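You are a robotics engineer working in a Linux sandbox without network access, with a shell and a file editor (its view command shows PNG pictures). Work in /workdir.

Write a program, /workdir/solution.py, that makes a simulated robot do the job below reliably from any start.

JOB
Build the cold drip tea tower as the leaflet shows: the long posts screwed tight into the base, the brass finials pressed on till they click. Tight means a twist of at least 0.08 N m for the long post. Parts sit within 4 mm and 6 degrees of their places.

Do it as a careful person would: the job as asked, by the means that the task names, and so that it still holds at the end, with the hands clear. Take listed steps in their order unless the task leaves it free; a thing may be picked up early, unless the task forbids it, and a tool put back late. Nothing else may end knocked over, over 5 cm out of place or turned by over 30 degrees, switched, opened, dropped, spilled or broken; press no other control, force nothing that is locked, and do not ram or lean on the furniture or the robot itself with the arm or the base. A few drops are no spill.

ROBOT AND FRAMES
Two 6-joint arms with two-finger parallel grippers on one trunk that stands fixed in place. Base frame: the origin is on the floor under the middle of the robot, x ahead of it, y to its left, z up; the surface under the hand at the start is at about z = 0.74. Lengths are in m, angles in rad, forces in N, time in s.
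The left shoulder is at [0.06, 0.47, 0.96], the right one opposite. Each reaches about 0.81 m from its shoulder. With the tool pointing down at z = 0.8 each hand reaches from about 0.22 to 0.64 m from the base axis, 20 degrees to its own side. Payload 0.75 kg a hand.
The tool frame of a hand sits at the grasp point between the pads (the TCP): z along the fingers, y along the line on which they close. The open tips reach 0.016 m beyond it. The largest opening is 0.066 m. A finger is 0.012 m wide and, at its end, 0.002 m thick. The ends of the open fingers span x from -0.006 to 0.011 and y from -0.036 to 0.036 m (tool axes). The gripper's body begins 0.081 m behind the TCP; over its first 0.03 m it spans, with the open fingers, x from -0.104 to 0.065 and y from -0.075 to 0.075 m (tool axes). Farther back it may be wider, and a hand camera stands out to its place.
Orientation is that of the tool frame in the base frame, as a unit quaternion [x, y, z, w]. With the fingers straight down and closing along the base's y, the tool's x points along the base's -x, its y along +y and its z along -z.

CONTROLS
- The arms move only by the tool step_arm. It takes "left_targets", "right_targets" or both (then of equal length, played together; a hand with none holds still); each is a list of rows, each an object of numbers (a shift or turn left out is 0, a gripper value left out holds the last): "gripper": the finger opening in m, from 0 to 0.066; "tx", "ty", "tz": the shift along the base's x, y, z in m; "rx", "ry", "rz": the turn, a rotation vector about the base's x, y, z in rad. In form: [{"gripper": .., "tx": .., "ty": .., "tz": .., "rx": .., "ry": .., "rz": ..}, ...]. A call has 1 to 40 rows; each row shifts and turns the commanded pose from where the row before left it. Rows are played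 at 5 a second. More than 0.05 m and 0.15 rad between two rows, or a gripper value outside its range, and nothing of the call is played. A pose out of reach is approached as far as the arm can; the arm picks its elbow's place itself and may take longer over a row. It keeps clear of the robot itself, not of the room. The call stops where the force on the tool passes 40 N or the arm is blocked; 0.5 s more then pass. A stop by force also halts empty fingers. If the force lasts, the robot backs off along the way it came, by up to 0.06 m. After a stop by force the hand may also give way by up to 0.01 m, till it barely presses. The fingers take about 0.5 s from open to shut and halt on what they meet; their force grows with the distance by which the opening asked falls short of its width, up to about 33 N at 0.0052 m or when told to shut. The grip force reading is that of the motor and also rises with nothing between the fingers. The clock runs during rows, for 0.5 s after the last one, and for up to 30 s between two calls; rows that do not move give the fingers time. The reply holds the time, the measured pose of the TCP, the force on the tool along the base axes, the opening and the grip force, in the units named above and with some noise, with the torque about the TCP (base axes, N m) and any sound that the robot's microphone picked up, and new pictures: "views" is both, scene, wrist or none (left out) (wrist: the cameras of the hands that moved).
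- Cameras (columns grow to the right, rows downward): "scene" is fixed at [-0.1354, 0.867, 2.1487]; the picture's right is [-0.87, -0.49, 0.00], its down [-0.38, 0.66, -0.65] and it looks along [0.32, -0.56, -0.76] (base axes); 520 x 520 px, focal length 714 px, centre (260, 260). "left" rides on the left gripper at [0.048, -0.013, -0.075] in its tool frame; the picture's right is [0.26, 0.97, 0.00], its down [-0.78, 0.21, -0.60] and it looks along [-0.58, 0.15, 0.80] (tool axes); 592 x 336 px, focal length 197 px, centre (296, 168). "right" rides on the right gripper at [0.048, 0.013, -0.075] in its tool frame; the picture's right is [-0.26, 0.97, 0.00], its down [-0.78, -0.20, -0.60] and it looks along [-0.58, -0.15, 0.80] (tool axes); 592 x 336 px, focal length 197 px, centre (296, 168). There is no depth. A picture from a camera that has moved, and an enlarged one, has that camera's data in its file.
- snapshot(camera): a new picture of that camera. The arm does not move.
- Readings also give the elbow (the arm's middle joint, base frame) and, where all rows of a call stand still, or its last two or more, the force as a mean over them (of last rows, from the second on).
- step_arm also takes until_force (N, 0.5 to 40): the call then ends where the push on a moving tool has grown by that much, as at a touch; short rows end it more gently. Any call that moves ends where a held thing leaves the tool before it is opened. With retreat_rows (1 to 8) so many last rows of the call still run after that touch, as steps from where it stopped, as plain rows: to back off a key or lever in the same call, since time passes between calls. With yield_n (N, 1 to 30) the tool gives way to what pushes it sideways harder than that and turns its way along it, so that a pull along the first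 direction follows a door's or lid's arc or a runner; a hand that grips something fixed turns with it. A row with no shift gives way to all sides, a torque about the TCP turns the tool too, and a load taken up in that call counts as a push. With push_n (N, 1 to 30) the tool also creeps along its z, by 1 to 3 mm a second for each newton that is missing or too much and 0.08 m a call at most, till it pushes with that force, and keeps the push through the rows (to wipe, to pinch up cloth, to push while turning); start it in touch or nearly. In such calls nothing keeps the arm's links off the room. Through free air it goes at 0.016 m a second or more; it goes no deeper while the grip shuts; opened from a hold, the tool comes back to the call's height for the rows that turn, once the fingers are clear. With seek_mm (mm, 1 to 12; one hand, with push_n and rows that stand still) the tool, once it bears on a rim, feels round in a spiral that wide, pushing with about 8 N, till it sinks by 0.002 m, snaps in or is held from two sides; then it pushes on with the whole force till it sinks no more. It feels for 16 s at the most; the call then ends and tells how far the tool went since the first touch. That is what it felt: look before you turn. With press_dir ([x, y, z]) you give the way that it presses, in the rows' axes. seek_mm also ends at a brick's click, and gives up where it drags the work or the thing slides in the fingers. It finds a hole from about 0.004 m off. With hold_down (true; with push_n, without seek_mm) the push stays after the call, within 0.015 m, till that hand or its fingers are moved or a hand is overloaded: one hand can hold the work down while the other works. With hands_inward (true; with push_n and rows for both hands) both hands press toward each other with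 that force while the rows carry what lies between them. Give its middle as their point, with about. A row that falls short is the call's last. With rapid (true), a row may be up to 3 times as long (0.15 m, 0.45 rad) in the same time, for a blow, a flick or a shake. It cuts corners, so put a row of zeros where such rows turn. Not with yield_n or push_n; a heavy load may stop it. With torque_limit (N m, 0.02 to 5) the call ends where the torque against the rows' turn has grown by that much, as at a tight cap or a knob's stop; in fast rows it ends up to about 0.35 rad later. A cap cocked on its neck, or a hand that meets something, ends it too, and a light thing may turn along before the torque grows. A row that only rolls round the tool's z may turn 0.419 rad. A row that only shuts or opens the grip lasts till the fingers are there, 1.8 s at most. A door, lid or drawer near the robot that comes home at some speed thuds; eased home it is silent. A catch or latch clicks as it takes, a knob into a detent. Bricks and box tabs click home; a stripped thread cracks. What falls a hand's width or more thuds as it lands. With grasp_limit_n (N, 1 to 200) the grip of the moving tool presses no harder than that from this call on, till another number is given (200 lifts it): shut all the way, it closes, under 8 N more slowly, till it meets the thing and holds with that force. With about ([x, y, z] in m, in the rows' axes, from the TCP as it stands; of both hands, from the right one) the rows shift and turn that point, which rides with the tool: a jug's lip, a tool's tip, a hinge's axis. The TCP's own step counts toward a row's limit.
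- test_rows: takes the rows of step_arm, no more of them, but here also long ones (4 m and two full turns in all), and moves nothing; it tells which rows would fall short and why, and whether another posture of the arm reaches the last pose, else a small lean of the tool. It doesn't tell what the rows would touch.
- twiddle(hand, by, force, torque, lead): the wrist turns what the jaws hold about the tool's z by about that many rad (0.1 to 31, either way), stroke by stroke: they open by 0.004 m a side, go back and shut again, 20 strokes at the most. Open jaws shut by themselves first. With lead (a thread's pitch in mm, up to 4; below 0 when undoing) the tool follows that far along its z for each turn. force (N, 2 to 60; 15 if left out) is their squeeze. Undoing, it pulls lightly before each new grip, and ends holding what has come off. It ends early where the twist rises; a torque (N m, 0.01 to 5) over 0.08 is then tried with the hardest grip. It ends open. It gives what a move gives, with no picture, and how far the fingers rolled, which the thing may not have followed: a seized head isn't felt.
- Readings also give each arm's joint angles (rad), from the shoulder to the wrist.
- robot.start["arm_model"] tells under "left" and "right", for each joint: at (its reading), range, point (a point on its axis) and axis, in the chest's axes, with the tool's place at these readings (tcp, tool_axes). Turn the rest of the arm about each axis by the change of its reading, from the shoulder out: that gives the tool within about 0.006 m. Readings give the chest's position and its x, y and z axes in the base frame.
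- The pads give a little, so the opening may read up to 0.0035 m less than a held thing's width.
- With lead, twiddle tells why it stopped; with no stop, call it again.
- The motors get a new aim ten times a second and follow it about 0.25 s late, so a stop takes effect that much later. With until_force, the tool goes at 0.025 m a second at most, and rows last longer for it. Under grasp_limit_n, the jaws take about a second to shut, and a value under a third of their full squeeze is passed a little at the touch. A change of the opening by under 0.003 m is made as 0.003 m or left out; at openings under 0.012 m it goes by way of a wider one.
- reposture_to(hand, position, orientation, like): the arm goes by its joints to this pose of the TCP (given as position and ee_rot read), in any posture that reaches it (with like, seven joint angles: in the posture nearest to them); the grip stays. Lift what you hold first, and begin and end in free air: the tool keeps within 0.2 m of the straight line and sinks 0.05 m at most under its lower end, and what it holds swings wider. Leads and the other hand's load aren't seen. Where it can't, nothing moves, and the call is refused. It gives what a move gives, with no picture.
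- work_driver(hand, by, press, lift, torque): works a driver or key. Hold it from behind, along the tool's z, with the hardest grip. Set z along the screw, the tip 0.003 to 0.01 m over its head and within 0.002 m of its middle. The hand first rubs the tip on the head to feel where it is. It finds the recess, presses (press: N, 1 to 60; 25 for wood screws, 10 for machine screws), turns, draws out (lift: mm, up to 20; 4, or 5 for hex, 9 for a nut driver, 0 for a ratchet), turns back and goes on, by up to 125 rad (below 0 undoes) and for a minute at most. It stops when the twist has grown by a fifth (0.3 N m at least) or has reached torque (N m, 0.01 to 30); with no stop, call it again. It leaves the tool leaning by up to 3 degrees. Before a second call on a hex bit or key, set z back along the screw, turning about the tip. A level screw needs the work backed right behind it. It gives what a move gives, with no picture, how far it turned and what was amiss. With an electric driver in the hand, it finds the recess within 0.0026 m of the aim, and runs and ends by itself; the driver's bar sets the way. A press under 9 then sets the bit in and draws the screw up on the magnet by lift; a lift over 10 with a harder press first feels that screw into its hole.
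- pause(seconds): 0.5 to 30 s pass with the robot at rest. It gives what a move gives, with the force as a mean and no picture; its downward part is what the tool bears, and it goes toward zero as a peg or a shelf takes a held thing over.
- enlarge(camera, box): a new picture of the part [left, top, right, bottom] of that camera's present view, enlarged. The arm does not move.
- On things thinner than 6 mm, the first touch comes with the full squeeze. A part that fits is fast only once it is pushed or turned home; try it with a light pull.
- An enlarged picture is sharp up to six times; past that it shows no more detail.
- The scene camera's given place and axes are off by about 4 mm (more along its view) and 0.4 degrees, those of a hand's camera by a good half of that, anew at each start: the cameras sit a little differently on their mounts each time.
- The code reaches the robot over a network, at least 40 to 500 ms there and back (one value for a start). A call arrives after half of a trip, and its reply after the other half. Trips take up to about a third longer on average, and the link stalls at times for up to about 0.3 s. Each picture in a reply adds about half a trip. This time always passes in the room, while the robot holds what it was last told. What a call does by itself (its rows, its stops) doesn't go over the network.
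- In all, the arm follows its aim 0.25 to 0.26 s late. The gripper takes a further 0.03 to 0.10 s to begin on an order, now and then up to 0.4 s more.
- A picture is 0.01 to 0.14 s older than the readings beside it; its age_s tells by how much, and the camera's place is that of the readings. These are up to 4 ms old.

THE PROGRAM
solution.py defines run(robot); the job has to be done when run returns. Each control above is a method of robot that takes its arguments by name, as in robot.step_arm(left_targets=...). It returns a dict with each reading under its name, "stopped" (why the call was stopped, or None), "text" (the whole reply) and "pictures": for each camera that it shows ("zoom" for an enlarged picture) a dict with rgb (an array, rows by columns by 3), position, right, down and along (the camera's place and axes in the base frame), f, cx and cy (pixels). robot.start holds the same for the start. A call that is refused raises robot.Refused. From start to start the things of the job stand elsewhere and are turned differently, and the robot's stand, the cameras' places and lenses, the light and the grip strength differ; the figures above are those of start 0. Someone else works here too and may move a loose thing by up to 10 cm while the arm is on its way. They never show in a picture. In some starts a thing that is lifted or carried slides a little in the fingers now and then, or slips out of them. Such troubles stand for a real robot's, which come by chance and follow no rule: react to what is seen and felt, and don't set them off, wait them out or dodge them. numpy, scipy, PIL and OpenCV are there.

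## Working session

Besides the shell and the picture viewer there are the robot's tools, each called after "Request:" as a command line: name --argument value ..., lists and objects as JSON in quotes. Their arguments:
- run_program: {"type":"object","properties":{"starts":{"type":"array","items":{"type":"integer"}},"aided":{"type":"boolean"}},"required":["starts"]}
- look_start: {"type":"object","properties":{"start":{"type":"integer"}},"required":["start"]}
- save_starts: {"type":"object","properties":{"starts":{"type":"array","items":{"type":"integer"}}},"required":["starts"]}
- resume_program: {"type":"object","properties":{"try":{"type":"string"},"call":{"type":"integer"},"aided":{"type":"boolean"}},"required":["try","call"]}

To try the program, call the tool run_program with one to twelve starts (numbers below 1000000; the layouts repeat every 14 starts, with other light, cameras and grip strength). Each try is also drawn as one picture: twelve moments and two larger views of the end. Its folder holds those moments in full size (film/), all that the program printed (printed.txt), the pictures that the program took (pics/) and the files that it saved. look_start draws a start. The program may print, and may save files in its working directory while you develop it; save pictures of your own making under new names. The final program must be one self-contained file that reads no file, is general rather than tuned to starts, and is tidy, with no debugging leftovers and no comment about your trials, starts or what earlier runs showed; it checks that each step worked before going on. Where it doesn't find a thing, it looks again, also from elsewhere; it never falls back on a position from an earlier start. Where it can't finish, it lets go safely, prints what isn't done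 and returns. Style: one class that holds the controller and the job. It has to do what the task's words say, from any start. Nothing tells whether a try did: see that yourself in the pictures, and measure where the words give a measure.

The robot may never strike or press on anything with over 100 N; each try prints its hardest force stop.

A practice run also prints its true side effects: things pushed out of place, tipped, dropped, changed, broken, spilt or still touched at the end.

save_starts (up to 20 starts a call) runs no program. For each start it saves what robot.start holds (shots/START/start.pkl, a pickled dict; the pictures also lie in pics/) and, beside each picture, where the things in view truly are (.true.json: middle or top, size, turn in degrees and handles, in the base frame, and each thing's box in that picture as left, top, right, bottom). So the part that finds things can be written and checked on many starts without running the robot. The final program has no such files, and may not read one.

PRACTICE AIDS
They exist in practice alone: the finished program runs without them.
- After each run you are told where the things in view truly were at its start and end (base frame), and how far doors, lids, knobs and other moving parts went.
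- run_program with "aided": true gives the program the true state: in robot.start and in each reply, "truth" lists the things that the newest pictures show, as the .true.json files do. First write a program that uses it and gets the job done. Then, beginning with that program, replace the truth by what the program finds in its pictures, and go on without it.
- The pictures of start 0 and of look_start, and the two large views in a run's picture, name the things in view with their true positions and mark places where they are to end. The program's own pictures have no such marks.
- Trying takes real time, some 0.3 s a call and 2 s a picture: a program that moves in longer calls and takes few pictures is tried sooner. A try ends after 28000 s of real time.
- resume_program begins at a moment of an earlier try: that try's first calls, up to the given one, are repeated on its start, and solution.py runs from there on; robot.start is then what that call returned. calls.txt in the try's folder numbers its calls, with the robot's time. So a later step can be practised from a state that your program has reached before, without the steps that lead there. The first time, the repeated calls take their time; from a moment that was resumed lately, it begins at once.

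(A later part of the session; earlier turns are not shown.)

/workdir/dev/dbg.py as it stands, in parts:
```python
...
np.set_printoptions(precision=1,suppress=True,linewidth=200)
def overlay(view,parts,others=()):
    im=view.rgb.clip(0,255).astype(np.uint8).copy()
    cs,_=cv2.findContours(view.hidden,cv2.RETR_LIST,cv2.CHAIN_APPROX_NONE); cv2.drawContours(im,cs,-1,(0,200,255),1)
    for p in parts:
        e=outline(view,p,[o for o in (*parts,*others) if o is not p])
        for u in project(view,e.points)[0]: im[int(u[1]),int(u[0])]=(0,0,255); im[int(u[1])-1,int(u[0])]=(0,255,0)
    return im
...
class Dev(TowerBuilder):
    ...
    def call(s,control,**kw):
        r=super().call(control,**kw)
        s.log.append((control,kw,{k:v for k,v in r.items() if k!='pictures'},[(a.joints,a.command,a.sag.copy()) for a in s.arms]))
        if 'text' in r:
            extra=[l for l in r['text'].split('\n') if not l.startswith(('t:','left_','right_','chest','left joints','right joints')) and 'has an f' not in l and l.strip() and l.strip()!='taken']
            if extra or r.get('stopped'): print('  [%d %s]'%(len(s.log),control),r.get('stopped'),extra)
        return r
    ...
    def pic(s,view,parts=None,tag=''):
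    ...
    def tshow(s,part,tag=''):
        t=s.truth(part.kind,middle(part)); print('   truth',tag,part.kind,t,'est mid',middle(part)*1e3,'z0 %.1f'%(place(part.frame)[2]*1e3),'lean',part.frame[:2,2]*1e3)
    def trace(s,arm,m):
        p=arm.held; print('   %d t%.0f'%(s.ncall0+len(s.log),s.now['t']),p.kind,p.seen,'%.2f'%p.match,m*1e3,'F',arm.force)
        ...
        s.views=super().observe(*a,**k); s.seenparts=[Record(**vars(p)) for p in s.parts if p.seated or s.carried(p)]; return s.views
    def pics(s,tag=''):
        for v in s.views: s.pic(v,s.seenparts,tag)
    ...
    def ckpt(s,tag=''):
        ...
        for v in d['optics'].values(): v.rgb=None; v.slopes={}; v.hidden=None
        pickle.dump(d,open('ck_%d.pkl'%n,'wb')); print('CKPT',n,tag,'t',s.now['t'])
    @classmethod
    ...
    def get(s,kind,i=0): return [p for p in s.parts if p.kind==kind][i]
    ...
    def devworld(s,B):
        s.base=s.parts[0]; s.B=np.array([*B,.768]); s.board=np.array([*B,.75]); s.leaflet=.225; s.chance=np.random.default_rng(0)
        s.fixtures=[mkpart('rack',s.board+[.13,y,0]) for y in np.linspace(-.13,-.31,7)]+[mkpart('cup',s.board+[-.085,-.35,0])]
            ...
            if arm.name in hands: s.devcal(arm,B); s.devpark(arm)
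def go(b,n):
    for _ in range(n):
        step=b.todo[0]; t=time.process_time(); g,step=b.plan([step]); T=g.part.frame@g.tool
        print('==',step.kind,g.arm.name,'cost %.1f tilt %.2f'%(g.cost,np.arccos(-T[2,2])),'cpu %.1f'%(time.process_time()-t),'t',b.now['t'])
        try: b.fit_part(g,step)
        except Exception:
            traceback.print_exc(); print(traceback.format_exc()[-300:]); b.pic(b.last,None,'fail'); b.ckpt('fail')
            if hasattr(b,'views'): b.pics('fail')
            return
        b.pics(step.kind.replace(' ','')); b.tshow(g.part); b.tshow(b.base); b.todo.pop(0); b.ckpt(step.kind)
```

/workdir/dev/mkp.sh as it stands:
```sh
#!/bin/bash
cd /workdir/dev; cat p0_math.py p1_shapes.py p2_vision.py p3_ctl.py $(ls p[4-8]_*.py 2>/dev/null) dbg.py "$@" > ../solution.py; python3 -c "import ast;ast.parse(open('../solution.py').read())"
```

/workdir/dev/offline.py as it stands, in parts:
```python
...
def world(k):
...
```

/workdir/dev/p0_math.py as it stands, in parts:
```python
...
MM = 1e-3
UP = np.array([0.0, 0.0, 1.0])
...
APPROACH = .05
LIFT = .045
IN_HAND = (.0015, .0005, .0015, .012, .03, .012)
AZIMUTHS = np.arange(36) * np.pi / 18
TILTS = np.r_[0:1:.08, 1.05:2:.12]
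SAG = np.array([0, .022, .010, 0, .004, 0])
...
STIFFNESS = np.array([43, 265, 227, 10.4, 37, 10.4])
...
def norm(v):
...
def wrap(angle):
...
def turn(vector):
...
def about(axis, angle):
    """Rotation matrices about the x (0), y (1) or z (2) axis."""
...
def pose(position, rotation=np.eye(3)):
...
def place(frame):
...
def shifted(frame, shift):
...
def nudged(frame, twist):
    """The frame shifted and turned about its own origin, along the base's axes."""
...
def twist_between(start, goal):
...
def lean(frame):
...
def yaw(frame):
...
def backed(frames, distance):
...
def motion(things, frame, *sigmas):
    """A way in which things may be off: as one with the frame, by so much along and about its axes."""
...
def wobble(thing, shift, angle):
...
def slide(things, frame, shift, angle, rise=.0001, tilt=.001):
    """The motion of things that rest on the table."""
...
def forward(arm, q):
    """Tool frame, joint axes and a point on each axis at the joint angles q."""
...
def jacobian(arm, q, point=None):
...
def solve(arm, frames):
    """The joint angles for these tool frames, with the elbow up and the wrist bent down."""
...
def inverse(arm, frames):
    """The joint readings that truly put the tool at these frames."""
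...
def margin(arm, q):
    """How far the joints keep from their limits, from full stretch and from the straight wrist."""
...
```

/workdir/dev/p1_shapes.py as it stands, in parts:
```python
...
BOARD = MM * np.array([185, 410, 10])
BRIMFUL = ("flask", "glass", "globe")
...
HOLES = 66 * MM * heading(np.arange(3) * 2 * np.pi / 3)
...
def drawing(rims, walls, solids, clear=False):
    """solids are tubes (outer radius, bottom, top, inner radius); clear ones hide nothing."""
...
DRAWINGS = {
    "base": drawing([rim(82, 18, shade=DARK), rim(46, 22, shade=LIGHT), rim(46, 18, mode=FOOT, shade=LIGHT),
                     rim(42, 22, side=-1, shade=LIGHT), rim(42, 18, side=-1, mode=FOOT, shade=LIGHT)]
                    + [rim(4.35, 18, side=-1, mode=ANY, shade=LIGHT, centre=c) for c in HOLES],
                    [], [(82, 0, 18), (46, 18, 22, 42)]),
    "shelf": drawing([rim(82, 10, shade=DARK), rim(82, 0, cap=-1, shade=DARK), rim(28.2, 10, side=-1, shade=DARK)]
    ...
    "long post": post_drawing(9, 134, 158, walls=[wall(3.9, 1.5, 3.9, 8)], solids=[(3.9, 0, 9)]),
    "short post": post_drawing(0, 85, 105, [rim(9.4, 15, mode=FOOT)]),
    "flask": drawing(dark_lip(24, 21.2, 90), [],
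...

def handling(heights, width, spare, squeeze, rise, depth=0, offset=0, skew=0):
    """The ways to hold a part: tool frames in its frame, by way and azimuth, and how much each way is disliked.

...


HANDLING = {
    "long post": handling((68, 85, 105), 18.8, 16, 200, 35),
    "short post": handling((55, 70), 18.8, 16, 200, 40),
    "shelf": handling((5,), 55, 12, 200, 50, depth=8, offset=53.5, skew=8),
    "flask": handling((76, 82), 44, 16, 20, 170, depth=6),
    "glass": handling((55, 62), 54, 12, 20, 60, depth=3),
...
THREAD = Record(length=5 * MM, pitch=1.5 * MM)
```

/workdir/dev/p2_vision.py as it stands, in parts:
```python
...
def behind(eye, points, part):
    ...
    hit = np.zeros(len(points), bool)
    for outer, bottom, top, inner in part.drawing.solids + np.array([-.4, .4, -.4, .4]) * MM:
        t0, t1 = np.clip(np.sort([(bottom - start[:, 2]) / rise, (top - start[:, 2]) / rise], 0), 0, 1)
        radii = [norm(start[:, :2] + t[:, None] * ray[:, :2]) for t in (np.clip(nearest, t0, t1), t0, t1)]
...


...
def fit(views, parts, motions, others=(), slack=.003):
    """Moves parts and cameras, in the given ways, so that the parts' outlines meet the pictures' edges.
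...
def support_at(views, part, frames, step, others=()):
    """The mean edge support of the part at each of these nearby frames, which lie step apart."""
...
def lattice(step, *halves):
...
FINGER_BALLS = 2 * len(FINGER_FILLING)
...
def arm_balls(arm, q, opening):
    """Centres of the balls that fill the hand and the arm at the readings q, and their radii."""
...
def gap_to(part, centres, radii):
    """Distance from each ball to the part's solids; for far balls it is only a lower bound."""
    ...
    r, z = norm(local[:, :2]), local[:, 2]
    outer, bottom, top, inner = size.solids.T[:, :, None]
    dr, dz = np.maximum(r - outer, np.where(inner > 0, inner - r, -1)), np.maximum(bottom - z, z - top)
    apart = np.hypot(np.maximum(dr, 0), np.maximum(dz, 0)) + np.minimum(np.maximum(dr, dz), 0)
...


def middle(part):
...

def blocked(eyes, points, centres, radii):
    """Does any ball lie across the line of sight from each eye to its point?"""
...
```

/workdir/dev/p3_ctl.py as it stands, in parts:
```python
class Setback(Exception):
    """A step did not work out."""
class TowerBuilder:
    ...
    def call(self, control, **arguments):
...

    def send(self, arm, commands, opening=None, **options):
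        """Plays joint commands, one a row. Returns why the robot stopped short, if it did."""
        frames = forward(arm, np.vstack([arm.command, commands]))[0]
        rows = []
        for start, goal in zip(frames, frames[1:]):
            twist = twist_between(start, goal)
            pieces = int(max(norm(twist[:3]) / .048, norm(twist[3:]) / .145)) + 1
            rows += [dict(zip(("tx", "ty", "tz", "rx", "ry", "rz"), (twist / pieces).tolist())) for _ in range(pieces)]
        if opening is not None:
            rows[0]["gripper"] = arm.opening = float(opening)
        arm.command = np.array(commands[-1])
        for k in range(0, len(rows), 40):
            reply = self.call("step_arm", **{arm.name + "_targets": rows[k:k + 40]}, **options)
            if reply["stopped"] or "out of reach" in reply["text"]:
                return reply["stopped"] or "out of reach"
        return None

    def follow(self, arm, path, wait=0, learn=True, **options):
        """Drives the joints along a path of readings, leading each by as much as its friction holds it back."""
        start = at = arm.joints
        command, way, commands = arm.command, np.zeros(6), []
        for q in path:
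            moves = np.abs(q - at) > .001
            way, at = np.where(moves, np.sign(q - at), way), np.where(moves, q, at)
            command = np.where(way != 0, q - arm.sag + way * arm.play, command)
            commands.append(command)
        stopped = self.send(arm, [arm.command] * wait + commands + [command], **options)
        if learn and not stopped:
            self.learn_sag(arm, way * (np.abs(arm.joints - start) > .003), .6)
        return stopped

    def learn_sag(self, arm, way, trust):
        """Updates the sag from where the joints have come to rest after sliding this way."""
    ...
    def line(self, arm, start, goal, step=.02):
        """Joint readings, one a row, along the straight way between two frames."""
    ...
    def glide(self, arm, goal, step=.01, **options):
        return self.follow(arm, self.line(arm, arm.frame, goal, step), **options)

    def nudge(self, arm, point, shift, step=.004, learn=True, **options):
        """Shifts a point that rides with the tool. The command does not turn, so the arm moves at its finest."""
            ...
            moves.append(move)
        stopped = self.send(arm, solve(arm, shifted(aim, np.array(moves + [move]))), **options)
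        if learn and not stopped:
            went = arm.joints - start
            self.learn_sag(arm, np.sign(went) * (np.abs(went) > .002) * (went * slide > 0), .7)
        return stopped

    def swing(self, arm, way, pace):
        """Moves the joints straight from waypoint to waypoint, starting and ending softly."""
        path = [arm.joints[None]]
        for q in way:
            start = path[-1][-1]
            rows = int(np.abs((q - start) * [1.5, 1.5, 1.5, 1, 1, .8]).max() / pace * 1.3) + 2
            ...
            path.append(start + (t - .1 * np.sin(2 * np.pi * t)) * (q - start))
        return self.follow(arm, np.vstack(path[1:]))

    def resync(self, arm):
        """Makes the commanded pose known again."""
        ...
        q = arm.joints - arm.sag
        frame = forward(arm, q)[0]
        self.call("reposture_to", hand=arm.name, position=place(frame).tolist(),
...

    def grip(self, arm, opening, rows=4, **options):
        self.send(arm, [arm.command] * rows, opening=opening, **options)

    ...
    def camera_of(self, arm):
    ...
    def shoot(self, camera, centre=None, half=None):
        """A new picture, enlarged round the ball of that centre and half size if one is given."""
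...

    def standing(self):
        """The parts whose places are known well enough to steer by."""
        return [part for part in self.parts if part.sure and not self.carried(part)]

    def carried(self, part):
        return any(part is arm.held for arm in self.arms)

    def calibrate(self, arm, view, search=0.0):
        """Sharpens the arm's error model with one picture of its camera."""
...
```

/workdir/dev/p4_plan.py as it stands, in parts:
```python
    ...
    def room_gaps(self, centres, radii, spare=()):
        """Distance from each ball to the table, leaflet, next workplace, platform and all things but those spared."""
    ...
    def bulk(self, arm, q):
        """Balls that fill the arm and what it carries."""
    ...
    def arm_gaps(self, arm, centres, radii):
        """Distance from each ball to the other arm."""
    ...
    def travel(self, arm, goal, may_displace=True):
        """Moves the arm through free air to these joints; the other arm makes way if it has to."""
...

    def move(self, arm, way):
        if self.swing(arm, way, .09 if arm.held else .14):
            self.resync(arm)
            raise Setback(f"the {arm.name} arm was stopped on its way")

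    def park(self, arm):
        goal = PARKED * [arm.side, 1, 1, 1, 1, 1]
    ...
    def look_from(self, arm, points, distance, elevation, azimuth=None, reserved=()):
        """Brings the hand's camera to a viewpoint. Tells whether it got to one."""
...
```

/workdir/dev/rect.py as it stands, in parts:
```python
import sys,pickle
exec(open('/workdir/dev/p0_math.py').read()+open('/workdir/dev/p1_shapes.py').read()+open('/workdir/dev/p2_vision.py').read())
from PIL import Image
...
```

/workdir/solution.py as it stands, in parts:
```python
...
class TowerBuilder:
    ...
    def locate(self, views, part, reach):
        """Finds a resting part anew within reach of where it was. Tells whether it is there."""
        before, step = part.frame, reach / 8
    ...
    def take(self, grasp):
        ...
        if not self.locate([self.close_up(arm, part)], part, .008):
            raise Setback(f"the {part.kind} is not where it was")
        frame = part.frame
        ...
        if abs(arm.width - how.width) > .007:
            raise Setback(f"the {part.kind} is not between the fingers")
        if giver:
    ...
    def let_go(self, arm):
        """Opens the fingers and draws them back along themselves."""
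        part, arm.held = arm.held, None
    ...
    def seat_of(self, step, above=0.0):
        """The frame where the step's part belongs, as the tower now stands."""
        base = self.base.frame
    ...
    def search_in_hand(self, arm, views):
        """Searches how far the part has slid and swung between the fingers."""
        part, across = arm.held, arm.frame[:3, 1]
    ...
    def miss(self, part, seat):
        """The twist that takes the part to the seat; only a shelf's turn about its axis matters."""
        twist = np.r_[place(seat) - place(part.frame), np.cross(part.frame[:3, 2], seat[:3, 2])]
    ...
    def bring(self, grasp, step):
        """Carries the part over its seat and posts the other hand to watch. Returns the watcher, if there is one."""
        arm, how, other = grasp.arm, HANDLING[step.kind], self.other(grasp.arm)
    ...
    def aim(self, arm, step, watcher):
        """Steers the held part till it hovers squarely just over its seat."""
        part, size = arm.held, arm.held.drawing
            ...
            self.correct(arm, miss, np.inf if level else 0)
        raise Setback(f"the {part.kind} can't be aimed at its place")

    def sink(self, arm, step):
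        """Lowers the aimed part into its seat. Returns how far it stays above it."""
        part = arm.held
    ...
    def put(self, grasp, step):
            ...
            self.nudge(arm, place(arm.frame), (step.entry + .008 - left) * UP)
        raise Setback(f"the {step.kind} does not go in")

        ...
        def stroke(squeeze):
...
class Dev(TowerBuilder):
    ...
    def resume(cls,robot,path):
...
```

```bash
cd /workdir/dev; cat > ed.py <<'EOF'
def sub(path,a,b,cnt=1):
    s=open(path).read(); assert a in s,(path,a); open(path,'w').write(s.replace(a,b,cnt))
def cut(path,a,b,new):
    s=open(path).read(); i=s.index(a); j=s.index(b,i) if b else len(s); open(path,'w').write(s[:i]+new+s[j:])
EOF
python3 - <<'EOF'
from ed import *
cut('p3_ctl.py','    def send(','    def learn_sag','''    def send(self, arm, commands, opening=None, **options):
        """Plays joint commands, one a row; the opening is set in the first row."""
        frames = forward(arm, np.vstack([arm.command, commands]))[0]
        rows = []
        for start, goal in zip(frames, frames[1:]):
            twist = twist_between(start, goal)
            pieces = int(max(norm(twist[:3]) / .048, norm(twist[3:]) / .145)) + 1
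            rows += [dict(zip(("tx", "ty", "tz", "rx", "ry", "rz"), (twist / pieces).tolist())) for _ in range(pieces)]
        if opening is not None:
            rows[0]["gripper"] = arm.opening = float(opening)
        arm.command = np.array(commands[-1])
        for k in range(0, len(rows), 40):
            reply = self.call("step_arm", **{arm.name + "_targets": rows[k:k + 40]}, **options)
            if reply["stopped"]:
                arm.command = arm.joints
                raise Setback(f"the {arm.name} arm was {reply['stopped']}")

    def follow(self, arm, path, wait=0, learn=True, **options):
        """Drives the joints along a path of readings, leading each by as much as its friction holds it back."""
        start = at = arm.joints
        command, way, commands = arm.command, np.zeros(6), []
        for q in path:
            moves = np.abs(q - at) > .001
            way, at = np.where(moves, np.sign(q - at), way), np.where(moves, q, at)
            command = np.where(way != 0, q - arm.sag + way * arm.play, command)
            commands.append(command)
        self.send(arm, [arm.command] * wait + commands + [command], **options)
        if learn:
            self.learn_sag(arm, way * (np.abs(arm.joints - start) > .003), .6)

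''')
sub('p3_ctl.py','        return self.follow(arm, self.line(','        self.follow(arm, self.line(')
sub('p3_ctl.py','''        stopped = self.send(arm, solve(arm, shifted(aim, np.array(moves + [move]))), **options)
        if learn and not stopped:''','''        self.send(arm, solve(arm, shifted(aim, np.array(moves + [move]))), **options)
        if learn:''')
sub('p3_ctl.py','''(went * slide > 0), .7)
        return stopped
''','''(went * slide > 0), .7)

    def settle(self, arm, goal, within, tries=2):
        """Nudges the tool till it is that near the goal."""
        for _ in range(tries):
            if norm(goal - place(arm.frame)) > within:
                self.nudge(arm, place(arm.frame), goal - place(arm.frame))
''')
sub('p3_ctl.py','        return self.follow(arm, np.vstack(path[1:]))','        self.follow(arm, np.vstack(path[1:]), learn=False)')
cut('p3_ctl.py','    def resync(','        frame = forward(arm, q)[0]','''    def resync(self, arm, goal):
        """Ends a move at these joints by an absolute command, since relative rows drift."""
        arm.sag = SAG.copy()
        q = goal - arm.sag
''')
sub('p3_ctl.py','def grip(self, arm, opening, rows=4, **options):\n        self.send(arm, [arm.command] * rows,','def grip(self, arm, opening, **options):\n        self.send(arm, [arm.command],')
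sub('p3_ctl.py','''    def standing(self):
        """The parts whose places are known well enough to steer by."""
        return [part for part in self.parts if part.sure and not self.carried(part)]

''','')
cut('p3_ctl.py','    def calibrate(',None,'')
s=open('p3_ctl.py').read().rstrip()+'\n'; open('p3_ctl.py','w').write(s)
cut('p4_plan.py','    def move(','    def park','''    def move(self, arm, way):
        self.swing(arm, way, .09 if arm.held else .14)
        self.resync(arm, way[-1])

''')
EOF
cat > p5_grasp.py <<'EOF'

    # ------------------------------------------------------------ choosing a grasp

    def site_costs(self, arm, part, frame, rise, back=APPROACH, ways=slice(None)):
        """How awkward it is to hold the part at that frame in each way, to come and go, and to raise it."""
        how, stand_in = HANDLING[part.kind], Record(drawing=part.drawing, frame=frame)
        tools = frame @ how.tools[ways].reshape(-1, 4, 4)
        stations = [(backed(tools, k * back), how.opening) for k in ((0, .4, 1) if back else (0,))]
        stations += [(shifted(tools, up * UP), how.width) for up in np.arange(rise, 0, -.045)]
        q = inverse(arm, np.array([frames for frames, _ in stations]))
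        room = margin(arm, q).min(0)
        costs = np.where(room > 0, .08 / (np.maximum(room, 0) + .04), np.inf)
        for k, (_, opening) in enumerate(stations):
            alive = np.nonzero(np.isfinite(costs))[0]
            centres, radii = arm_balls(arm, q[k, alive], opening)
            gaps = self.room_gaps(centres, radii, [part])
            if opening == how.opening:
                gaps = np.minimum(gaps, gap_to(stand_in, centres, radii))
            gap = np.minimum(2 * gaps[:, :FINGER_BALLS].min(1), gaps[:, FINGER_BALLS:].min(1))
            costs[alive] += np.where(gap > .003, np.maximum(.015 / np.maximum(gap, .003) - 1, 0) / (1 + k), np.inf)
        all_costs = np.full(how.tools.shape[:2], np.inf)
        all_costs[ways] = costs.reshape(-1, len(AZIMUTHS))
        return all_costs

    def site(self, part, frame, rise):
        """The costs at that frame by arm, way, turn of the part that makes no difference to it, and remaining azimuth."""
        period = len(AZIMUTHS) // 3 if part.kind == "shelf" else 1
        costs = np.array([self.site_costs(arm, part, frame, rise) + HANDLING[part.kind].dislike / 2 for arm in self.arms])
        return Record(frame=frame, costs=costs.reshape(2, -1, len(AZIMUTHS) // period, period), period=period)

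    def leg(self, part, start, end):
        """The easiest grasp that takes the part from one site to another."""
        costs = start.costs.min(2) + end.costs.min(2)
        hand, way, phase = np.unravel_index(costs.argmin(), costs.shape)
        first, last = (site.costs[hand, way, :, phase].argmin() * site.period for site in (start, end))
        return Record(arm=self.arms[hand], part=part, cost=costs.min(), tool=HANDLING[part.kind].tools[way, first + phase],
                      goal=end.frame, spin=pose(np.zeros(3), about(2, AZIMUTHS[last] - AZIMUTHS[first])))

    def free_spots(self, part, count):
        """Places on the board with room round them, within easy reach of the arms."""
        spots = self.board + lattice(.02, BOARD[0] - .045, BOARD[1] - .045, 0)
        room = np.min([norm((spots - middle(other))[:, :2]) - other.drawing.radius - .03 * other.seated
                       for other in self.around(part)], 0) - part.drawing.radius
        reaches = np.array([norm((spots - arm.shoulder)[:, :2]) for arm in self.arms])
        merit = np.minimum(room, .06) - .3 * np.maximum(reaches.min(0) - .5, 0) - .3 * np.maximum(reaches.max(0) - .62, 0)
        chosen = []
        for k in np.argsort(-merit):
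            if room[k] > .02 and len(chosen) < count and all(norm(spots[k] - spot) > .05 for spot in chosen):
                chosen.append(spots[k])
        return chosen

    def stopovers(self, part):
        """Sites where the part can be set down to be gripped anew."""
        spots = self.free_spots(part, 10)
        frames = [pose(spot) for spot in spots if part.kind not in ("long post", "shelf", "globe")]
        if lean(part.frame) > 1:
            frames += [frame for spot in spots[:3] for frame in lying(part.drawing, spot, AZIMUTHS[::3])]
        return [self.site(part, frame, LIFT) for frame in frames]

    def choose_grasp(self, part, seat):
        """The first leg of the easiest way of the part to the seat; its cost is that of the whole way."""
        start, end = self.site(part, part.frame, LIFT), self.site(part, seat, HANDLING[part.kind].rise)
        best = self.leg(part, start, end)
        if best.cost > 2 * STOPOVER and np.isfinite(start.costs).any():
            stops = self.stopovers(part)
            onward = np.array([self.leg(part, stop, end).cost for stop in stops])
            onward = [min(STOPOVER + min(self.leg(part, stop, other).cost + rest for other, rest in zip(stops, onward)), direct)
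                      for stop, direct in zip(stops, onward)]
            for stop, rest in zip(stops, onward):
                grasp = self.leg(part, start, stop)
                grasp.cost += STOPOVER + rest
                best = min(best, grasp, key=lambda choice: choice.cost)
        return best

    def choose_turning(self, part):
        """The hand and the way to hold the standing post that make for long, easy strokes."""
        how, frame, choices = HANDLING[part.kind], pose(place(part.frame)), []
        for arm in self.arms:
            costs = worst = self.site_costs(arm, part, frame, 0, back=0) + how.dislike
            entries = self.site_costs(arm, part, frame, 0)
            for steps in range(1, 19):
                worst = np.maximum(worst, np.roll(costs, -steps, 1))
                easiest = np.min([np.roll(entries, -k, 1) for k in range(steps + 1)], 0)
                total = worst + .3 * easiest + 40 / steps
                way, low = np.unravel_index(total.argmin(), total.shape)
                entry = np.roll(entries[way], -low)[:steps + 1].argmin()
                choices.append(Record(cost=total.min(), arm=arm, part=part, tool=how.tools[way, low],
                                      entry=AZIMUTHS[entry], sweep=AZIMUTHS[steps]))
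        return min(choices, key=lambda choice: choice.cost)
EOF
python3 - <<'EOF'
from ed import *
sub('p0_math.py','LIFT = .045\n','LIFT = .045\nSTOPOVER = 3\n')
sub('p1_shapes.py','def handling(','''def lying(size, spot, headings):
    """The frames of a part that lies on its side at that spot."""
    axes = about(2, headings) @ about(1, np.pi / 2)
    return pose(spot + size.radius * UP - size.height / 2 * axes[..., 2], axes)


def handling(''')
EOF
cat > p6_carry.py <<'EOF'

    # ------------------------------------------------------------ taking

    def around(self, part):
        return [other for other in self.parts + self.fixtures if other is not part and other.frame is not None]

    def locate(self, views, part, reach):
        """Finds a resting part anew within reach of where it was. Tells whether it is there."""
        before, step = part.frame, reach / 8
        frames = shifted(before, lattice(step, reach, reach, 0))
        part.frame = frames[support_at(views, part, frames, step, self.around(part)).argmax()]
        fit(views, [part], [slide([part], part.frame, .003, .05, .001, .005)], self.around(part), slack=1.5 * step)
        if part.seen < 15 or part.match < .5:
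            part.frame = before
            return False
        return True

    def close_up(self, arm, part):
        size = part.drawing
        return self.shoot(self.camera_of(arm), middle(part), max(size.height / 2, size.radius) + .02)

    def take(self, grasp):
        """Comes at the part along the fingers, looking at it twice, grips it and lifts it."""
        arm, part, how = grasp.arm, grasp.part, HANDLING[grasp.part.kind]
        self.travel(arm, inverse(arm, backed(part.frame @ grasp.tool, APPROACH)))
        self.grip(arm, how.opening)
        for reach, back in ((.008, .028), (.004, .013)):
            if not self.locate([self.close_up(arm, part)], part, reach):
                raise Setback(f"the {part.kind} is not where it was")
            goal = backed(part.frame @ grasp.tool, back)
            if back > .02:
                self.glide(arm, goal)
            self.settle(arm, place(goal), .002)
        self.settle(arm, place(part.frame @ grasp.tool), .001, tries=3)
        self.trace(arm, part, twist_between(arm.frame, part.frame @ grasp.tool))
        self.grip(arm, 0, grasp_limit_n=how.squeeze)
        if abs(arm.width - how.width) > .007:
            raise Setback(f"the {part.kind} is not between the fingers")
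        arm.held, arm.hold = part, np.linalg.inv(arm.frame) @ part.frame
        self.nudge(arm, place(arm.frame), LIFT * UP, step=.007)

    def let_go(self, arm):
        """Opens the fingers and draws them back along themselves."""
        part, arm.held = arm.held, None
        self.grip(arm, HANDLING[part.kind].opening)
        self.nudge(arm, place(arm.frame), -APPROACH * arm.frame[:3, 2], step=.008)

    # ------------------------------------------------------------ putting

    def tower(self):
        return [part for part in self.parts if part.seated]

    def seat_of(self, step, above=0.0):
        """The frame where the step's part belongs, as the tower now stands."""
        base = self.base.frame
        frame = pose(place(base) * [1, 1, 0] + (self.board[2] + step.height + above) * UP, about(2, yaw(base)))
        frame = shifted(frame, frame[:3, :3] @ step.offset)
        below = [part for part in self.tower() if part is not step.part]
        pins = np.array([top(part) for part in below if part.kind.endswith("post")][-6:])
        if step.kind in ("short post", "finial"):
            frame[:2, 3] = pins[norm(pins - place(frame)).argmin(), :2]
        elif step.kind == "shelf":
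            centre = pins[-3:, :2].mean(0)
            spokes = (pins[-3:, :2] - centre) @ [1, 1j] * np.exp(-1j * yaw(base))
            frame = pose(np.r_[centre, frame[2, 3]], about(2, yaw(base) + np.angle((spokes ** 3).sum()) / 3))
        elif step.kind in ("glass", "globe", "lid"):
            frame[:2, 3] = top([part for part in below if part.kind in ("shelf", "globe")][-1])[:2]
        return frame

    def observe(self, cameras, centre, half, motions, subjects, search=None):
        """Measures the subjects and the tower against each other in new pictures of these cameras."""
        views = [self.shoot(camera, centre, half + .02 * (k == 0)) for k, camera in enumerate(cameras)]
        tower = self.tower()
        if search:
            search(views)
        motions = motions + [slide(tower, self.base.frame, .001, .01)] + [wobble(part, .00015, .0015) for part in tower]
        motions += [wobble(camera, .0015, .005) for camera in cameras[1:]]
        near = [part for part in tower if gap_to(part, centre[None], 0.0)[0] < half + .03 and not any(part is s for s in subjects)]
        fit(views, subjects + near, motions, self.parts, slack=.004)
        return views

    def observe_held(self, arm, centre, half, watcher, search=False):
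        """Measures where the held part is, against the tower and in the hand."""
        part, cameras = arm.held, [self.camera_of(hand) for hand in (arm, watcher) if hand]
        own, before = cameras[0], cameras[0].frame
        motions = [motion([own, part], arm.frame, *[.0012] * 3, *[.003] * 3), wobble(own, .0001, .0005),
                   motion([part], arm.frame, *IN_HAND)]
        self.observe(cameras, centre, half, motions, [part], search and (lambda views: self.search_in_hand(arm, views)))
        arm.hold = np.linalg.inv(own.frame @ np.linalg.inv(before) @ arm.frame) @ part.frame

    def search_in_hand(self, arm, views):
        """Searches how far the part has slid and swung between the fingers."""
        part, across = arm.held, arm.frame[:3, 1]
        trials = lattice(.002, .018, .008, .012)
        along = part.frame[:3, 2]
        shifts = np.outer(trials[:, 0], along) + np.outer(trials[:, 1], np.cross(along, across))
        frames = pose(place(arm.frame) + shifts, turn(np.outer(trials[:, 2] / .05, across))) @ shifted(part.frame, -place(arm.frame))
        part.frame = frames[(support_at(views, part, frames, .002, self.around(part)) - 3 * norm(trials)).argmax()]

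    def miss(self, part, seat):
        """The twist that takes the part to the seat; only a shelf's turn about its axis matters."""
        twist = np.r_[place(seat) - place(part.frame), np.cross(part.frame[:3, 2], seat[:3, 2])]
        if part.kind == "shelf":
            twist[5] = wrap(3 * (yaw(seat) - yaw(part.frame))) / 3
        return twist

    def correct(self, arm, twist, turning):
        """Moves the held part by this twist, or only by its shift."""
        if turning:
            self.glide(arm, nudged(arm.frame @ arm.hold, twist) @ np.linalg.inv(arm.hold), step=.007)
        else:
            self.nudge(arm, place(arm.frame @ arm.hold), twist[:3] * (np.abs(twist[:3]) > .0003), step=.007)

    def bring(self, grasp, step):
        """Carries the part over its seat and posts the other hand to watch. Returns the watcher, if there is one."""
        arm, how, other = grasp.arm, HANDLING[step.kind], self.other(grasp.arm)
        seat = self.seat_of(step)
        tool = seat @ grasp.spin @ np.linalg.inv(arm.hold)
        self.travel(arm, inverse(arm, shifted(tool, how.rise * UP)))
        poses = [shifted(tool, step.entry * UP), tool, backed(tool, APPROACH)]
        mouth = place(seat) + (step.entry + .004) * UP
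        if step.kind == "shelf":
            points = mouth + HOLES @ seat[:3, :3].T - .01 * UP
        else:
            points = mouth + np.outer([0, .5, .9], UP) * min(arm.held.drawing.height, .13 if step.kind in BRIMFUL else .05)
        across = np.arctan2(tool[1, 1], tool[0, 1])
        return other if self.look_from(other, points, .22, .4, across, inverse(arm, np.array(poses))) else None

    def focus(self, step, above):
        """The centre and half size of what to look at when the part is that high above its seat."""
        size = DRAWINGS[step.kind]
        half = max(size.radius + .01, min(size.height * .7, .09 if size.clear else .06), .03)
        return place(self.seat_of(step, above + min(size.height / 2, half - .02))), half

    def aim(self, arm, step, watcher):
        """Steers the held part till it hovers squarely just over its seat."""
        part, fine, hover = arm.held, .008 if step.kind == "shelf" else .02, step.entry + .012
        if place(part.frame)[2] > place(self.seat_of(step, hover + .025))[2]:
            self.correct(arm, self.miss(part, self.seat_of(step, hover + .015)), True)
        for tries in range(10):
            centre, half = self.focus(step, step.entry)
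            self.observe_held(arm, centre, half + .015 * (tries == 0), watcher, search=tries == 0 or part.match < .5)
            miss = self.miss(part, self.seat_of(step, hover))
            self.trace(arm, part, miss)
            if part.match < .4:
                continue
            level = norm(miss[3:]) < fine * (1 + tries / 4)
            if level and norm(miss[:2]) < .0007 + .0001 * tries and hover < step.entry + .005 and abs(miss[2]) < .002:
                return
            if level or tries > 1:
                miss[2] += step.entry + .003 - hover
                hover = step.entry + .003
            self.correct(arm, miss, not level)
        raise Setback(f"the {part.kind} can't be aimed at its place")

    def sink(self, arm, step):
        """Lowers the aimed part into its seat. Returns how far it stays above it."""
        left = place(arm.held.frame)[2] - place(self.seat_of(step))[2]
        start = place(arm.frame)[2] - left
        for goal in sorted({max(step.entry - .006, -.002), -.002}, reverse=True):
            self.nudge(arm, place(arm.frame @ arm.hold), (goal - left) * UP, step=.003, learn=False)
            left = place(arm.frame)[2] - start
            self.trace(arm, arm.held, np.array([left]))
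            if left > max(goal, 0) + .003:
                break
        return left

    def put(self, grasp, step):
        arm = grasp.arm
        watcher = self.bring(grasp, step)
        for _ in range(4):
            self.aim(arm, step, watcher)
            left = self.sink(arm, step)
            if left < (step.entry - .002 if step.kind == "finial" else .002):
                return watcher
            self.nudge(arm, place(arm.frame), (step.entry + .008 - left) * UP)
        raise Setback(f"the {step.kind} does not go in")

    def confirm(self, step, hands):
        """Measures where the released part has come to rest. Returns its miss."""
        part, cameras = step.part, [self.camera_of(hand) for hand in hands if hand]
        centre = pose(middle(part))
        motions = [wobble(cameras[0], .0012, .003), motion([part], centre, .001, .001, .002, .02, .02, .02)]
        self.observe(cameras, *self.focus(step, 0), motions, [part])
        return self.miss(part, self.seat_of(step))

    def set_down(self, grasp):
        """Sets the part down on the board."""
        arm, part, goal = grasp.arm, grasp.part, grasp.goal @ grasp.spin
        self.travel(arm, inverse(arm, shifted(goal, LIFT * UP) @ np.linalg.inv(arm.hold)))
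        self.observe_held(arm, middle(part), part.drawing.height / 2 + .02, None, search=True)
        self.correct(arm, self.miss(part, shifted(goal, .01 * UP)), True)
        self.nudge(arm, place(part.frame), (place(goal)[2] - place(part.frame)[2] - .0015) * UP, step=.003, learn=False)
        self.let_go(arm)
        part.frame = pose(np.r_[place(part.frame)[:2], place(goal)[2]], goal[:3, :3])

    # ------------------------------------------------------------ pressing and screwing

    def press(self, arm):
        """Pushes the held finial straight down, harder and harder, till it clicks. Tells whether it did."""
        start, drift = arm.frame, np.zeros(3)
        for force in (5, 10, 15, 20, 25, 30, 34, 0):
            drift += .7 * (place(arm.frame) - place(start)) * [1, 1, 0]
            q = inverse(arm, shifted(start, (place(arm.frame) - place(start)) * UP - drift * (force > 0)))
            torque = -force * jacobian(arm, q)[2]
            goal = q - arm.sag + torque / STIFFNESS + arm.play * np.tanh(torque / STIFFNESS / arm.play)
            self.send(arm, np.linspace(arm.command, goal, 4)[1:])
            self.trace(arm, arm.held, np.r_[force / 1e3, twist_between(start, arm.frame)])
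        return True

    def screw(self, step):
        """Turns the standing post in, stroke by stroke. The light grip slips once it is tight, which spares the thread.

        The base is loose and follows the hand, so each stroke begins where the post is and ends where it belongs.
        """
        part, how = step.part, HANDLING[step.kind]
        way = self.choose_turning(part)
        arm, home = way.arm, place(shifted(self.home, self.home[:3, :3] @ step.offset))

        def hand_at(angles):
            return pose(place(part.frame), about(2, angles)) @ way.tool

        def turns(start, end):
            return np.linspace(start, end, int(abs(end - start) / .135) + 2)[1:]

        def measure():
            camera = self.camera_of(arm)
            motions = [wobble(camera, .0002, .001), slide(self.tower(), self.base.frame, .002, .02, .001),
                       motion([part], part.frame, 0, 0, .001, .003, .003, 0)]
            self.observe([camera], place(part.frame) + .01 * UP, .07, motions, [part])
            return place(part.frame)[2] - place(self.base.frame)[2] - step.height + THREAD.length

        if self.arm_gaps(arm, *self.bulk(arm, inverse(arm, hand_at(turns(0, way.sweep))))).min() < .04:
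            self.park(self.other(arm))
        self.travel(arm, inverse(arm, backed(hand_at(way.entry), APPROACH)))
        measure()
        self.glide(arm, hand_at(way.entry), opening=how.opening)
        at, turned, seated_at = way.entry, 0, np.inf
        while turned < min(seated_at + 3.5, 40):
            if at < way.sweep:
                self.follow(arm, inverse(arm, hand_at(turns(at, way.sweep))), opening=how.opening, wait=2)
            self.resync(arm, inverse(arm, hand_at(way.sweep)))
            gap = measure()
            self.trace(arm, part, np.r_[turned / 1e3, gap, self.now[arm.name + "_torque"][2], twist_between(self.home, self.base.frame)[[0, 1, 5]]])
            if gap < .0004:
                seated_at = min(seated_at, turned)
            self.settle(arm, place(hand_at(way.sweep)), .0015, tries=1)
            across, angles = arm.frame[:3, 1], turns(0, -way.sweep)
            axis = place(part.frame) + across * (across @ (place(arm.frame) - place(hand_at(way.sweep))))
            hold = np.linalg.inv(pose(axis)) @ arm.frame
            end = axis + np.clip(home - axis, -.003, .003) * [1, 1, 0] - min(max(gap, 0), THREAD.pitch * way.sweep / 2 / np.pi) * UP
            path = pose(axis + np.outer(angles / angles[-1], end - axis), about(2, angles)) @ hold
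            self.follow(arm, inverse(arm, path), learn=False, opening=0, wait=1, grasp_limit_n=12)
            if abs(arm.width - how.width) > .005:
                raise Setback("the post is not between the fingers")
            self.trace(arm, part, np.r_[place(arm.frame) - place(path[-1]), self.now[arm.name + "_torque"][2]])
            shift = (place(arm.frame @ np.linalg.inv(hold)) - place(part.frame)) * [1, 1, 0]
            for thing in self.tower():
                thing.frame = shifted(thing.frame, shift)
            at, turned = 0, turned + way.sweep
        self.follow(arm, inverse(arm, hand_at(turns(0, way.entry))), opening=how.opening, wait=2)
        self.nudge(arm, place(arm.frame), -APPROACH * arm.frame[:3, 2], step=.008)
        measure()
        if turned < seated_at:
            raise Setback("the post does not screw in")
EOF
cat > p7_job.py <<'EOF'

    # ------------------------------------------------------------ the job

    def steps(self):
        return [Record(kind=kind, height=height * MM, entry=entry * MM, offset=offset, part=None)
                for kind, height, entry, on_post in LEAFLET for offset in (HOLES if on_post else [np.zeros(3)])]

    def plan(self, step):
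        grasps = [self.choose_grasp(part, self.seat_of(step)) for part in self.parts
                  if part.kind == step.kind and not part.seated and part.frame is not None]
        return min(grasps, key=lambda grasp: grasp.cost)

    def fit_part(self, grasp, step):
        arm, part = grasp.arm, grasp.part
        watcher = self.put(grasp, step)
        if step.kind == "finial":
            self.press(arm)
        self.let_go(arm)
        part.frame = self.seat_of(step)
        step.part, part.seated = part, True
        self.parts = [other for other in self.parts if other is not part] + [part]
        self.trace(arm, part, self.confirm(step, (arm, watcher)))
        if step.kind == "long post":
            self.screw(step)
EOF
python3 - <<'EOF'
from ed import *
sub('p2_vision.py','def blocked(','''def top(part):
    return place(part.frame) + part.frame[:3, 2] * part.drawing.height


def blocked(''')
sub('p2_vision.py','''    outer, bottom, top, inner = size.solids.T[:, :, None]
    dr, dz = np.maximum(r - outer, np.where(inner > 0, inner - r, -1)), np.maximum(bottom - z, z - top)''','''    outer, low, high, inner = size.solids.T[:, :, None]
    dr, dz = np.maximum(r - outer, np.where(inner > 0, inner - r, -1)), np.maximum(low - z, z - high)''')
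sub('p2_vision.py','for outer, bottom, top, inner in part.drawing.solids + np.array([-.4, .4, -.4, .4]) * MM:\n        t0, t1 = np.clip(np.sort([(bottom - start[:, 2]) / rise, (top - start','for outer, low, high, inner in part.drawing.solids + np.array([-.4, .4, -.4, .4]) * MM:\n        t0, t1 = np.clip(np.sort([(low - start[:, 2]) / rise, (high - start')
cut('dbg.py',"    def trace(","    def pics(",'''    def trace(s,arm,p,m):
        L('   %d t%.0f'%(s.ncall0+len(s.log),s.now['t']),p.kind,p.seen,'%.2f'%p.match,m*1e3,'F',arm.force,'w%.1f'%(arm.width*1e3))
    def observe(s,*a,**k):
        s.views=super().observe(*a,**k); s.seenparts=[Record(**vars(p)) for p in s.parts if p.seated or s.carried(p)]; return s.views
''')
sub('dbg.py',"def overlay(","def L(*a):\n    with open('log.txt','a') as f: print(*a,file=f)\ndef overlay(")
sub('dbg.py',"if extra or r.get('stopped'): print('  [%d %s]'%(len(s.log),control),r.get('stopped'),extra)","extra=[l for l in extra if not l.startswith('stops so far')]\n            if extra or r.get('stopped'): L('  [%d %s]'%(s.ncall0+len(s.log),control),r.get('stopped'),extra)")
sub('dbg.py',"print('   truth'","L('   truth'")
sub('dbg.py',"print('CKPT'","L('CKPT'")
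sub('dbg.py',"s.base=s.parts[0];","s.base=s.parts[0]; s.home=pose([*B,.75]);")
cut('dbg.py',"def go(",None,'''def go(b,n):
    for _ in range(n):
        step=b.todo[0]
        try:
            while True:
                t=time.process_time(); g=b.plan(step); T=g.part.frame@g.tool; final=norm(place(g.goal)-place(b.seat_of(step)))<1e-6
                L('==',step.kind,g.arm.name,'cost %.1f tilt %.2f'%(g.cost,np.arccos(-T[2,2])),'cpu %.1f'%(time.process_time()-t),'t',b.now['t'],'final' if final else place(g.goal))
                b.take(g)
                if final: break
                b.set_down(g); b.tshow(g.part)
            b.fit_part(g,step)
        except Exception:
            L(traceback.format_exc()[-700:]); print(step.kind,traceback.format_exc()[-200:]); b.pic(b.last,None,'fail'); b.ckpt('fail')
            if hasattr(b,'views'): b.pics('fail')
            return
        b.pics(step.kind.replace(' ','')); b.tshow(g.part); b.tshow(b.base); b.todo.pop(0); b.ckpt(step.kind)
''')
EOF
cat > t_grasp.py <<'EOF'
exec(open('/workdir/dev/offline.py').read())
import sys
for k in map(int,sys.argv[1:]):
    b=world(k); print('== start',k,place(b.base.frame)*1e3)
    for p in b.parts:
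        if p.kind=='finial' and place(p.frame)[2]<.745: p.frame=lying(p.drawing,np.r_[place(p.frame)[:2],.74],np.radians(60.))
    for step in b.steps():
        t=time.process_time()
        if not [p for p in b.parts if p.kind==step.kind and not p.seated]: print(step.kind,'none known'); continue
        out='%-10s'%step.kind
        for _ in range(3):
            g=b.plan(step); x=g.part
            if not np.isfinite(g.cost): out+=' NO GRASP %s pick %.1f'%(place(x.frame)*1e3,b.site(x,x.frame,LIFT).costs.min()); break
            T=x.frame@g.tool; T2=g.goal@g.spin@g.tool; final=norm(place(g.goal)-place(b.seat_of(step)))<1e-6
            out+=' %s c%.1f tilt %.2f>%.2f az %.0f>%.0f'%(g.arm.name[0],g.cost,np.arccos(-T[2,2]),np.arccos(-T2[2,2]),*[np.degrees(np.arctan2(M[1,2],M[0,2])) for M in (T,T2)])+(' ROLL' if T[2,0]>0 else '')
            if final: break
            x.frame=g.goal; out+=' via %s'%(place(g.goal)[:2]*1e3)
        x.frame=b.seat_of(step); x.seated=True; step.part=x; b.parts=[o for o in b.parts if o is not x]+[x]
        if step.kind=='long post':
            w=b.choose_turning(x); out+=' | turn %s c%.1f sweep %.0f tilt %.2f h %.0f'%(w.arm.name[0],w.cost,np.degrees(w.sweep),np.arccos(-w.tool[2,2]),w.tool[2,3]*1e3)
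        if g.cost>3.5 or step.kind=='long post' or len(sys.argv)==2: print(out,'cpu %.1f'%(time.process_time()-t))
EOF
python3 t_grasp.py 6
```

```text
== start 6 [435.  10. 750.]
long post  r c0.4 tilt 0.72>0.72 az 60>60 | turn l c4.6 sweep 110 tilt 0.72 h 70 cpu 3.1
long post  r c0.4 tilt 0.64>0.64 az 60>60 | turn l c2.7 sweep 180 tilt 0.56 h 70 cpu 4.5
long post  r c0.4 tilt 0.64>0.64 az 60>90 | turn r c2.9 sweep 170 tilt 0.56 h 70 cpu 2.5
flask      r c1.7 tilt 0.40>0.40 az 160>50 cpu 0.8
shelf      l c1.5 tilt 0.08>0.08 az 0>-120 cpu 2.0
glass      r c1.0 tilt 0.72>0.72 az 90>80 cpu 1.0
short post r c0.3 tilt 0.72>0.72 az 90>50 cpu 2.0
short post r c0.3 tilt 0.72>0.72 az 80>50 cpu 2.0
short post r c0.3 tilt 0.56>0.56 az 80>80 cpu 0.7
shelf      l c1.7 tilt 0.40>0.40 az -90>-90 cpu 0.8
finial     l c0.6 tilt 0.72>0.72 az -60>-50 cpu 0.4
finial     l c0.5 tilt 0.48>0.48 az -50>-50 cpu 0.5
finial     l c1.6 tilt 0.80>0.80 az -70>-80 cpu 0.2
globe      r c3.3 tilt 1.17>1.17 az -100>90 ROLL cpu 0.3
lid        l c2.7 tilt 0.80>0.80 az -70>-80 ROLL cpu 0.3
```

```bash
cd /workdir/dev; sed -i 's/if part.kind not in ("long post", "shelf", "globe")\]/if part.kind not in ("long post", "shelf")]/' p5_grasp.py; export OMP_NUM_THREADS=1; python3 t_grasp.py 0 1 2 3 4 5 7 > /tmp/g1.txt 2>&1 & sleep 2; OMP_NUM_THREADS=1 python3 t_grasp.py 8 9 10 11 12 13 > /tmp/g2.txt 2>&1; wait; cat /tmp/g1.txt /tmp/g2.txt | sed 's/ tilt / t/g; s/ az / a/g; s/long post /LP/'
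```

```text
== start 0 [435. -90. 750.]
LP r c0.3 t0.56>0.56 a60>70 | turn r c3.2 sweep 160 t0.56 h 70 cpu 3.2
LP r c0.3 t0.56>0.56 a60>20 | turn r c3.1 sweep 180 t0.48 h 87 cpu 3.3
LP r c0.3 t0.56>0.56 a60>100 | turn r c3.0 sweep 180 t0.48 h 87 cpu 2.1
lid        l c3.9 t1.05>1.05 a-60>-60 cpu 0.2
== start 1 [435.  10. 750.]
LP r c0.4 t0.72>0.72 a60>60 | turn l c4.6 sweep 110 t0.72 h 70 cpu 2.4
LP r c0.4 t0.64>0.64 a60>60 | turn l c2.7 sweep 180 t0.56 h 70 cpu 2.8
LP r c0.4 t0.64>0.64 a60>90 | turn r c2.9 sweep 170 t0.56 h 70 cpu 1.7
lid none known
== start 2 [485.  10. 750.]
LP r c0.7 t0.72>0.72 a50>40 | turn l c6.4 sweep 80 t0.80 h 71 cpu 1.6
LP r c0.6 t0.72>0.72 a60>50 | turn l c2.9 sweep 170 t0.56 h 70 cpu 2.3
LP r c0.5 t0.64>0.64 a30>80 | turn r c3.2 sweep 160 t0.56 h 70 cpu 1.4
flask      NO GRASP [ 358. -160.  750.] pick 0.4 cpu 5.2
lid        NO GRASP [625. -30. 750.] pick inf cpu 0.1
== start 3 [485.  10. 750.]
LP r c0.6 t0.80>0.80 a50>50 | turn l c6.4 sweep 80 t0.80 h 71 cpu 1.5
LP r c0.6 t0.72>0.72 a60>50 | turn l c2.9 sweep 170 t0.56 h 70 cpu 2.1
LP r c0.5 t0.64>0.64 a30>80 | turn r c3.2 sweep 160 t0.56 h 70 cpu 1.2
flask      NO GRASP [335. -13. 750.] pick 0.5 cpu 2.3
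lid        NO GRASP [625. -30. 750.] pick inf cpu 0.1
== start 4 [485. -90. 750.]
LP r c0.4 t0.56>0.56 a40>40 | turn r c4.1 sweep 120 t0.72 h 70 cpu 2.0
LP r c0.4 t0.72>0.72 a60>80 | turn r c3.7 sweep 150 t0.48 h 87 cpu 2.3
LP r c0.4 t0.56>0.56 a30>-10 | turn r c2.8 sweep 180 t0.56 h 70 cpu 1.6
lid        l c5.3 t1.05>1.05 a-70>-50 cpu 0.2
== start 5 [485.  60. 750.]
LP r c1.5 t0.88>0.88 a70>50 | turn l c4.6 sweep 100 t0.72 h 70 cpu 1.5
LP r c1.0 t0.80>0.80 a70>60 | turn l c2.7 sweep 180 t0.56 h 70 cpu 2.2
LP r c0.6 t0.64>0.64 a30>70 | turn r c3.9 sweep 120 t0.64 h 70 cpu 1.1
== start 7 [485.  60. 750.]
LP r c1.4 t0.88>0.88 a60>50 | turn l c4.6 sweep 100 t0.72 h 70 cpu 1.5
LP r c1.0 t0.80>0.80 a70>60 | turn l c2.7 sweep 180 t0.56 h 70 cpu 2.2
LP r c0.6 t0.64>0.64 a30>30 | turn r c3.9 sweep 120 t0.64 h 70 cpu 1.1
lid        NO GRASP [625.  20. 750.] pick inf cpu 0.1
== start 8 [485.  60. 750.]
LP r c1.6 t0.88>0.88 a60>50 | turn l c4.6 sweep 100 t0.72 h 70 cpu 1.5
LP r c1.0 t0.80>0.80 a70>60 | turn l c2.7 sweep 180 t0.56 h 70 cpu 2.5
LP r c0.6 t0.64>0.64 a30>70 | turn r c3.9 sweep 120 t0.64 h 70 cpu 1.1
lid        NO GRASP [625.  20. 750.] pick inf cpu 0.1
== start 9 [485.  60. 750.]
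LP r c1.6 t0.88>0.88 a60>50 | turn l c4.6 sweep 100 t0.72 h 70 cpu 1.4
LP r c1.0 t0.80>0.80 a70>60 | turn l c2.7 sweep 180 t0.56 h 70 cpu 2.3
LP r c0.6 t0.64>0.64 a30>70 | turn r c3.9 sweep 120 t0.64 h 70 cpu 1.2
finial     NO GRASP [694.5 195.7 751.4] pick inf cpu 0.4
finial     NO GRASP [630. 105. 750.] pick inf cpu 0.2
== start 10 [435. -90. 750.]
LP r c0.3 t0.64>0.64 a60>10 | turn r c3.2 sweep 160 t0.56 h 70 cpu 3.1
LP r c0.3 t0.56>0.56 a60>20 | turn r c3.1 sweep 180 t0.48 h 87 cpu 3.2
LP r c0.3 t0.56>0.56 a60>100 | turn r c3.0 sweep 180 t0.48 h 87 cpu 2.2
== start 11 [435.  10. 750.]
LP r c0.4 t0.72>0.72 a60>60 | turn l c4.6 sweep 110 t0.72 h 70 cpu 2.5
LP r c0.4 t0.64>0.64 a60>60 | turn l c2.7 sweep 180 t0.56 h 70 cpu 2.9
LP r c0.4 t0.64>0.64 a60>90 | turn r c2.9 sweep 170 t0.56 h 70 cpu 1.7
finial     NO GRASP [664.5 164.7 751.4] pick inf cpu 0.2
lid        r c4.4 t1.05>1.05 a70>80 cpu 0.2
== start 12 [485.  60. 750.]
LP r c1.9 t0.88>0.88 a-10>50 | turn l c4.6 sweep 100 t0.72 h 70 cpu 1.5
LP r c1.0 t0.80>0.80 a70>60 | turn l c2.7 sweep 180 t0.56 h 70 cpu 2.3
LP r c0.6 t0.64>0.64 a30>70 | turn r c3.9 sweep 120 t0.64 h 70 cpu 1.2
== start 13 [435.  10. 750.]
LP r c0.4 t0.64>0.64 a60>50 | turn l c4.6 sweep 110 t0.72 h 70 cpu 2.4
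LP r c0.4 t0.64>0.64 a60>60 | turn l c2.7 sweep 180 t0.56 h 70 cpu 2.9
LP r c0.4 t0.64>0.64 a60>90 | turn r c2.9 sweep 170 t0.56 h 70 cpu 1.7
```

```bash
cd /workdir/dev; cat > e13.py <<'EOF'
def run(robot):
    b=Dev.resume(robot,'/workdir/runs/019_start6/ck_280.pkl'); b.home=pose([.435,.01,.75]); b.todo=b.steps()[4:]
    for a in b.arms: b.resync(a,a.joints)
    go(b,11)
EOF
./mkp.sh e13.py; python3 -m pyflakes ../solution.py 2>/dev/null | head
```

```text
(no output)
```

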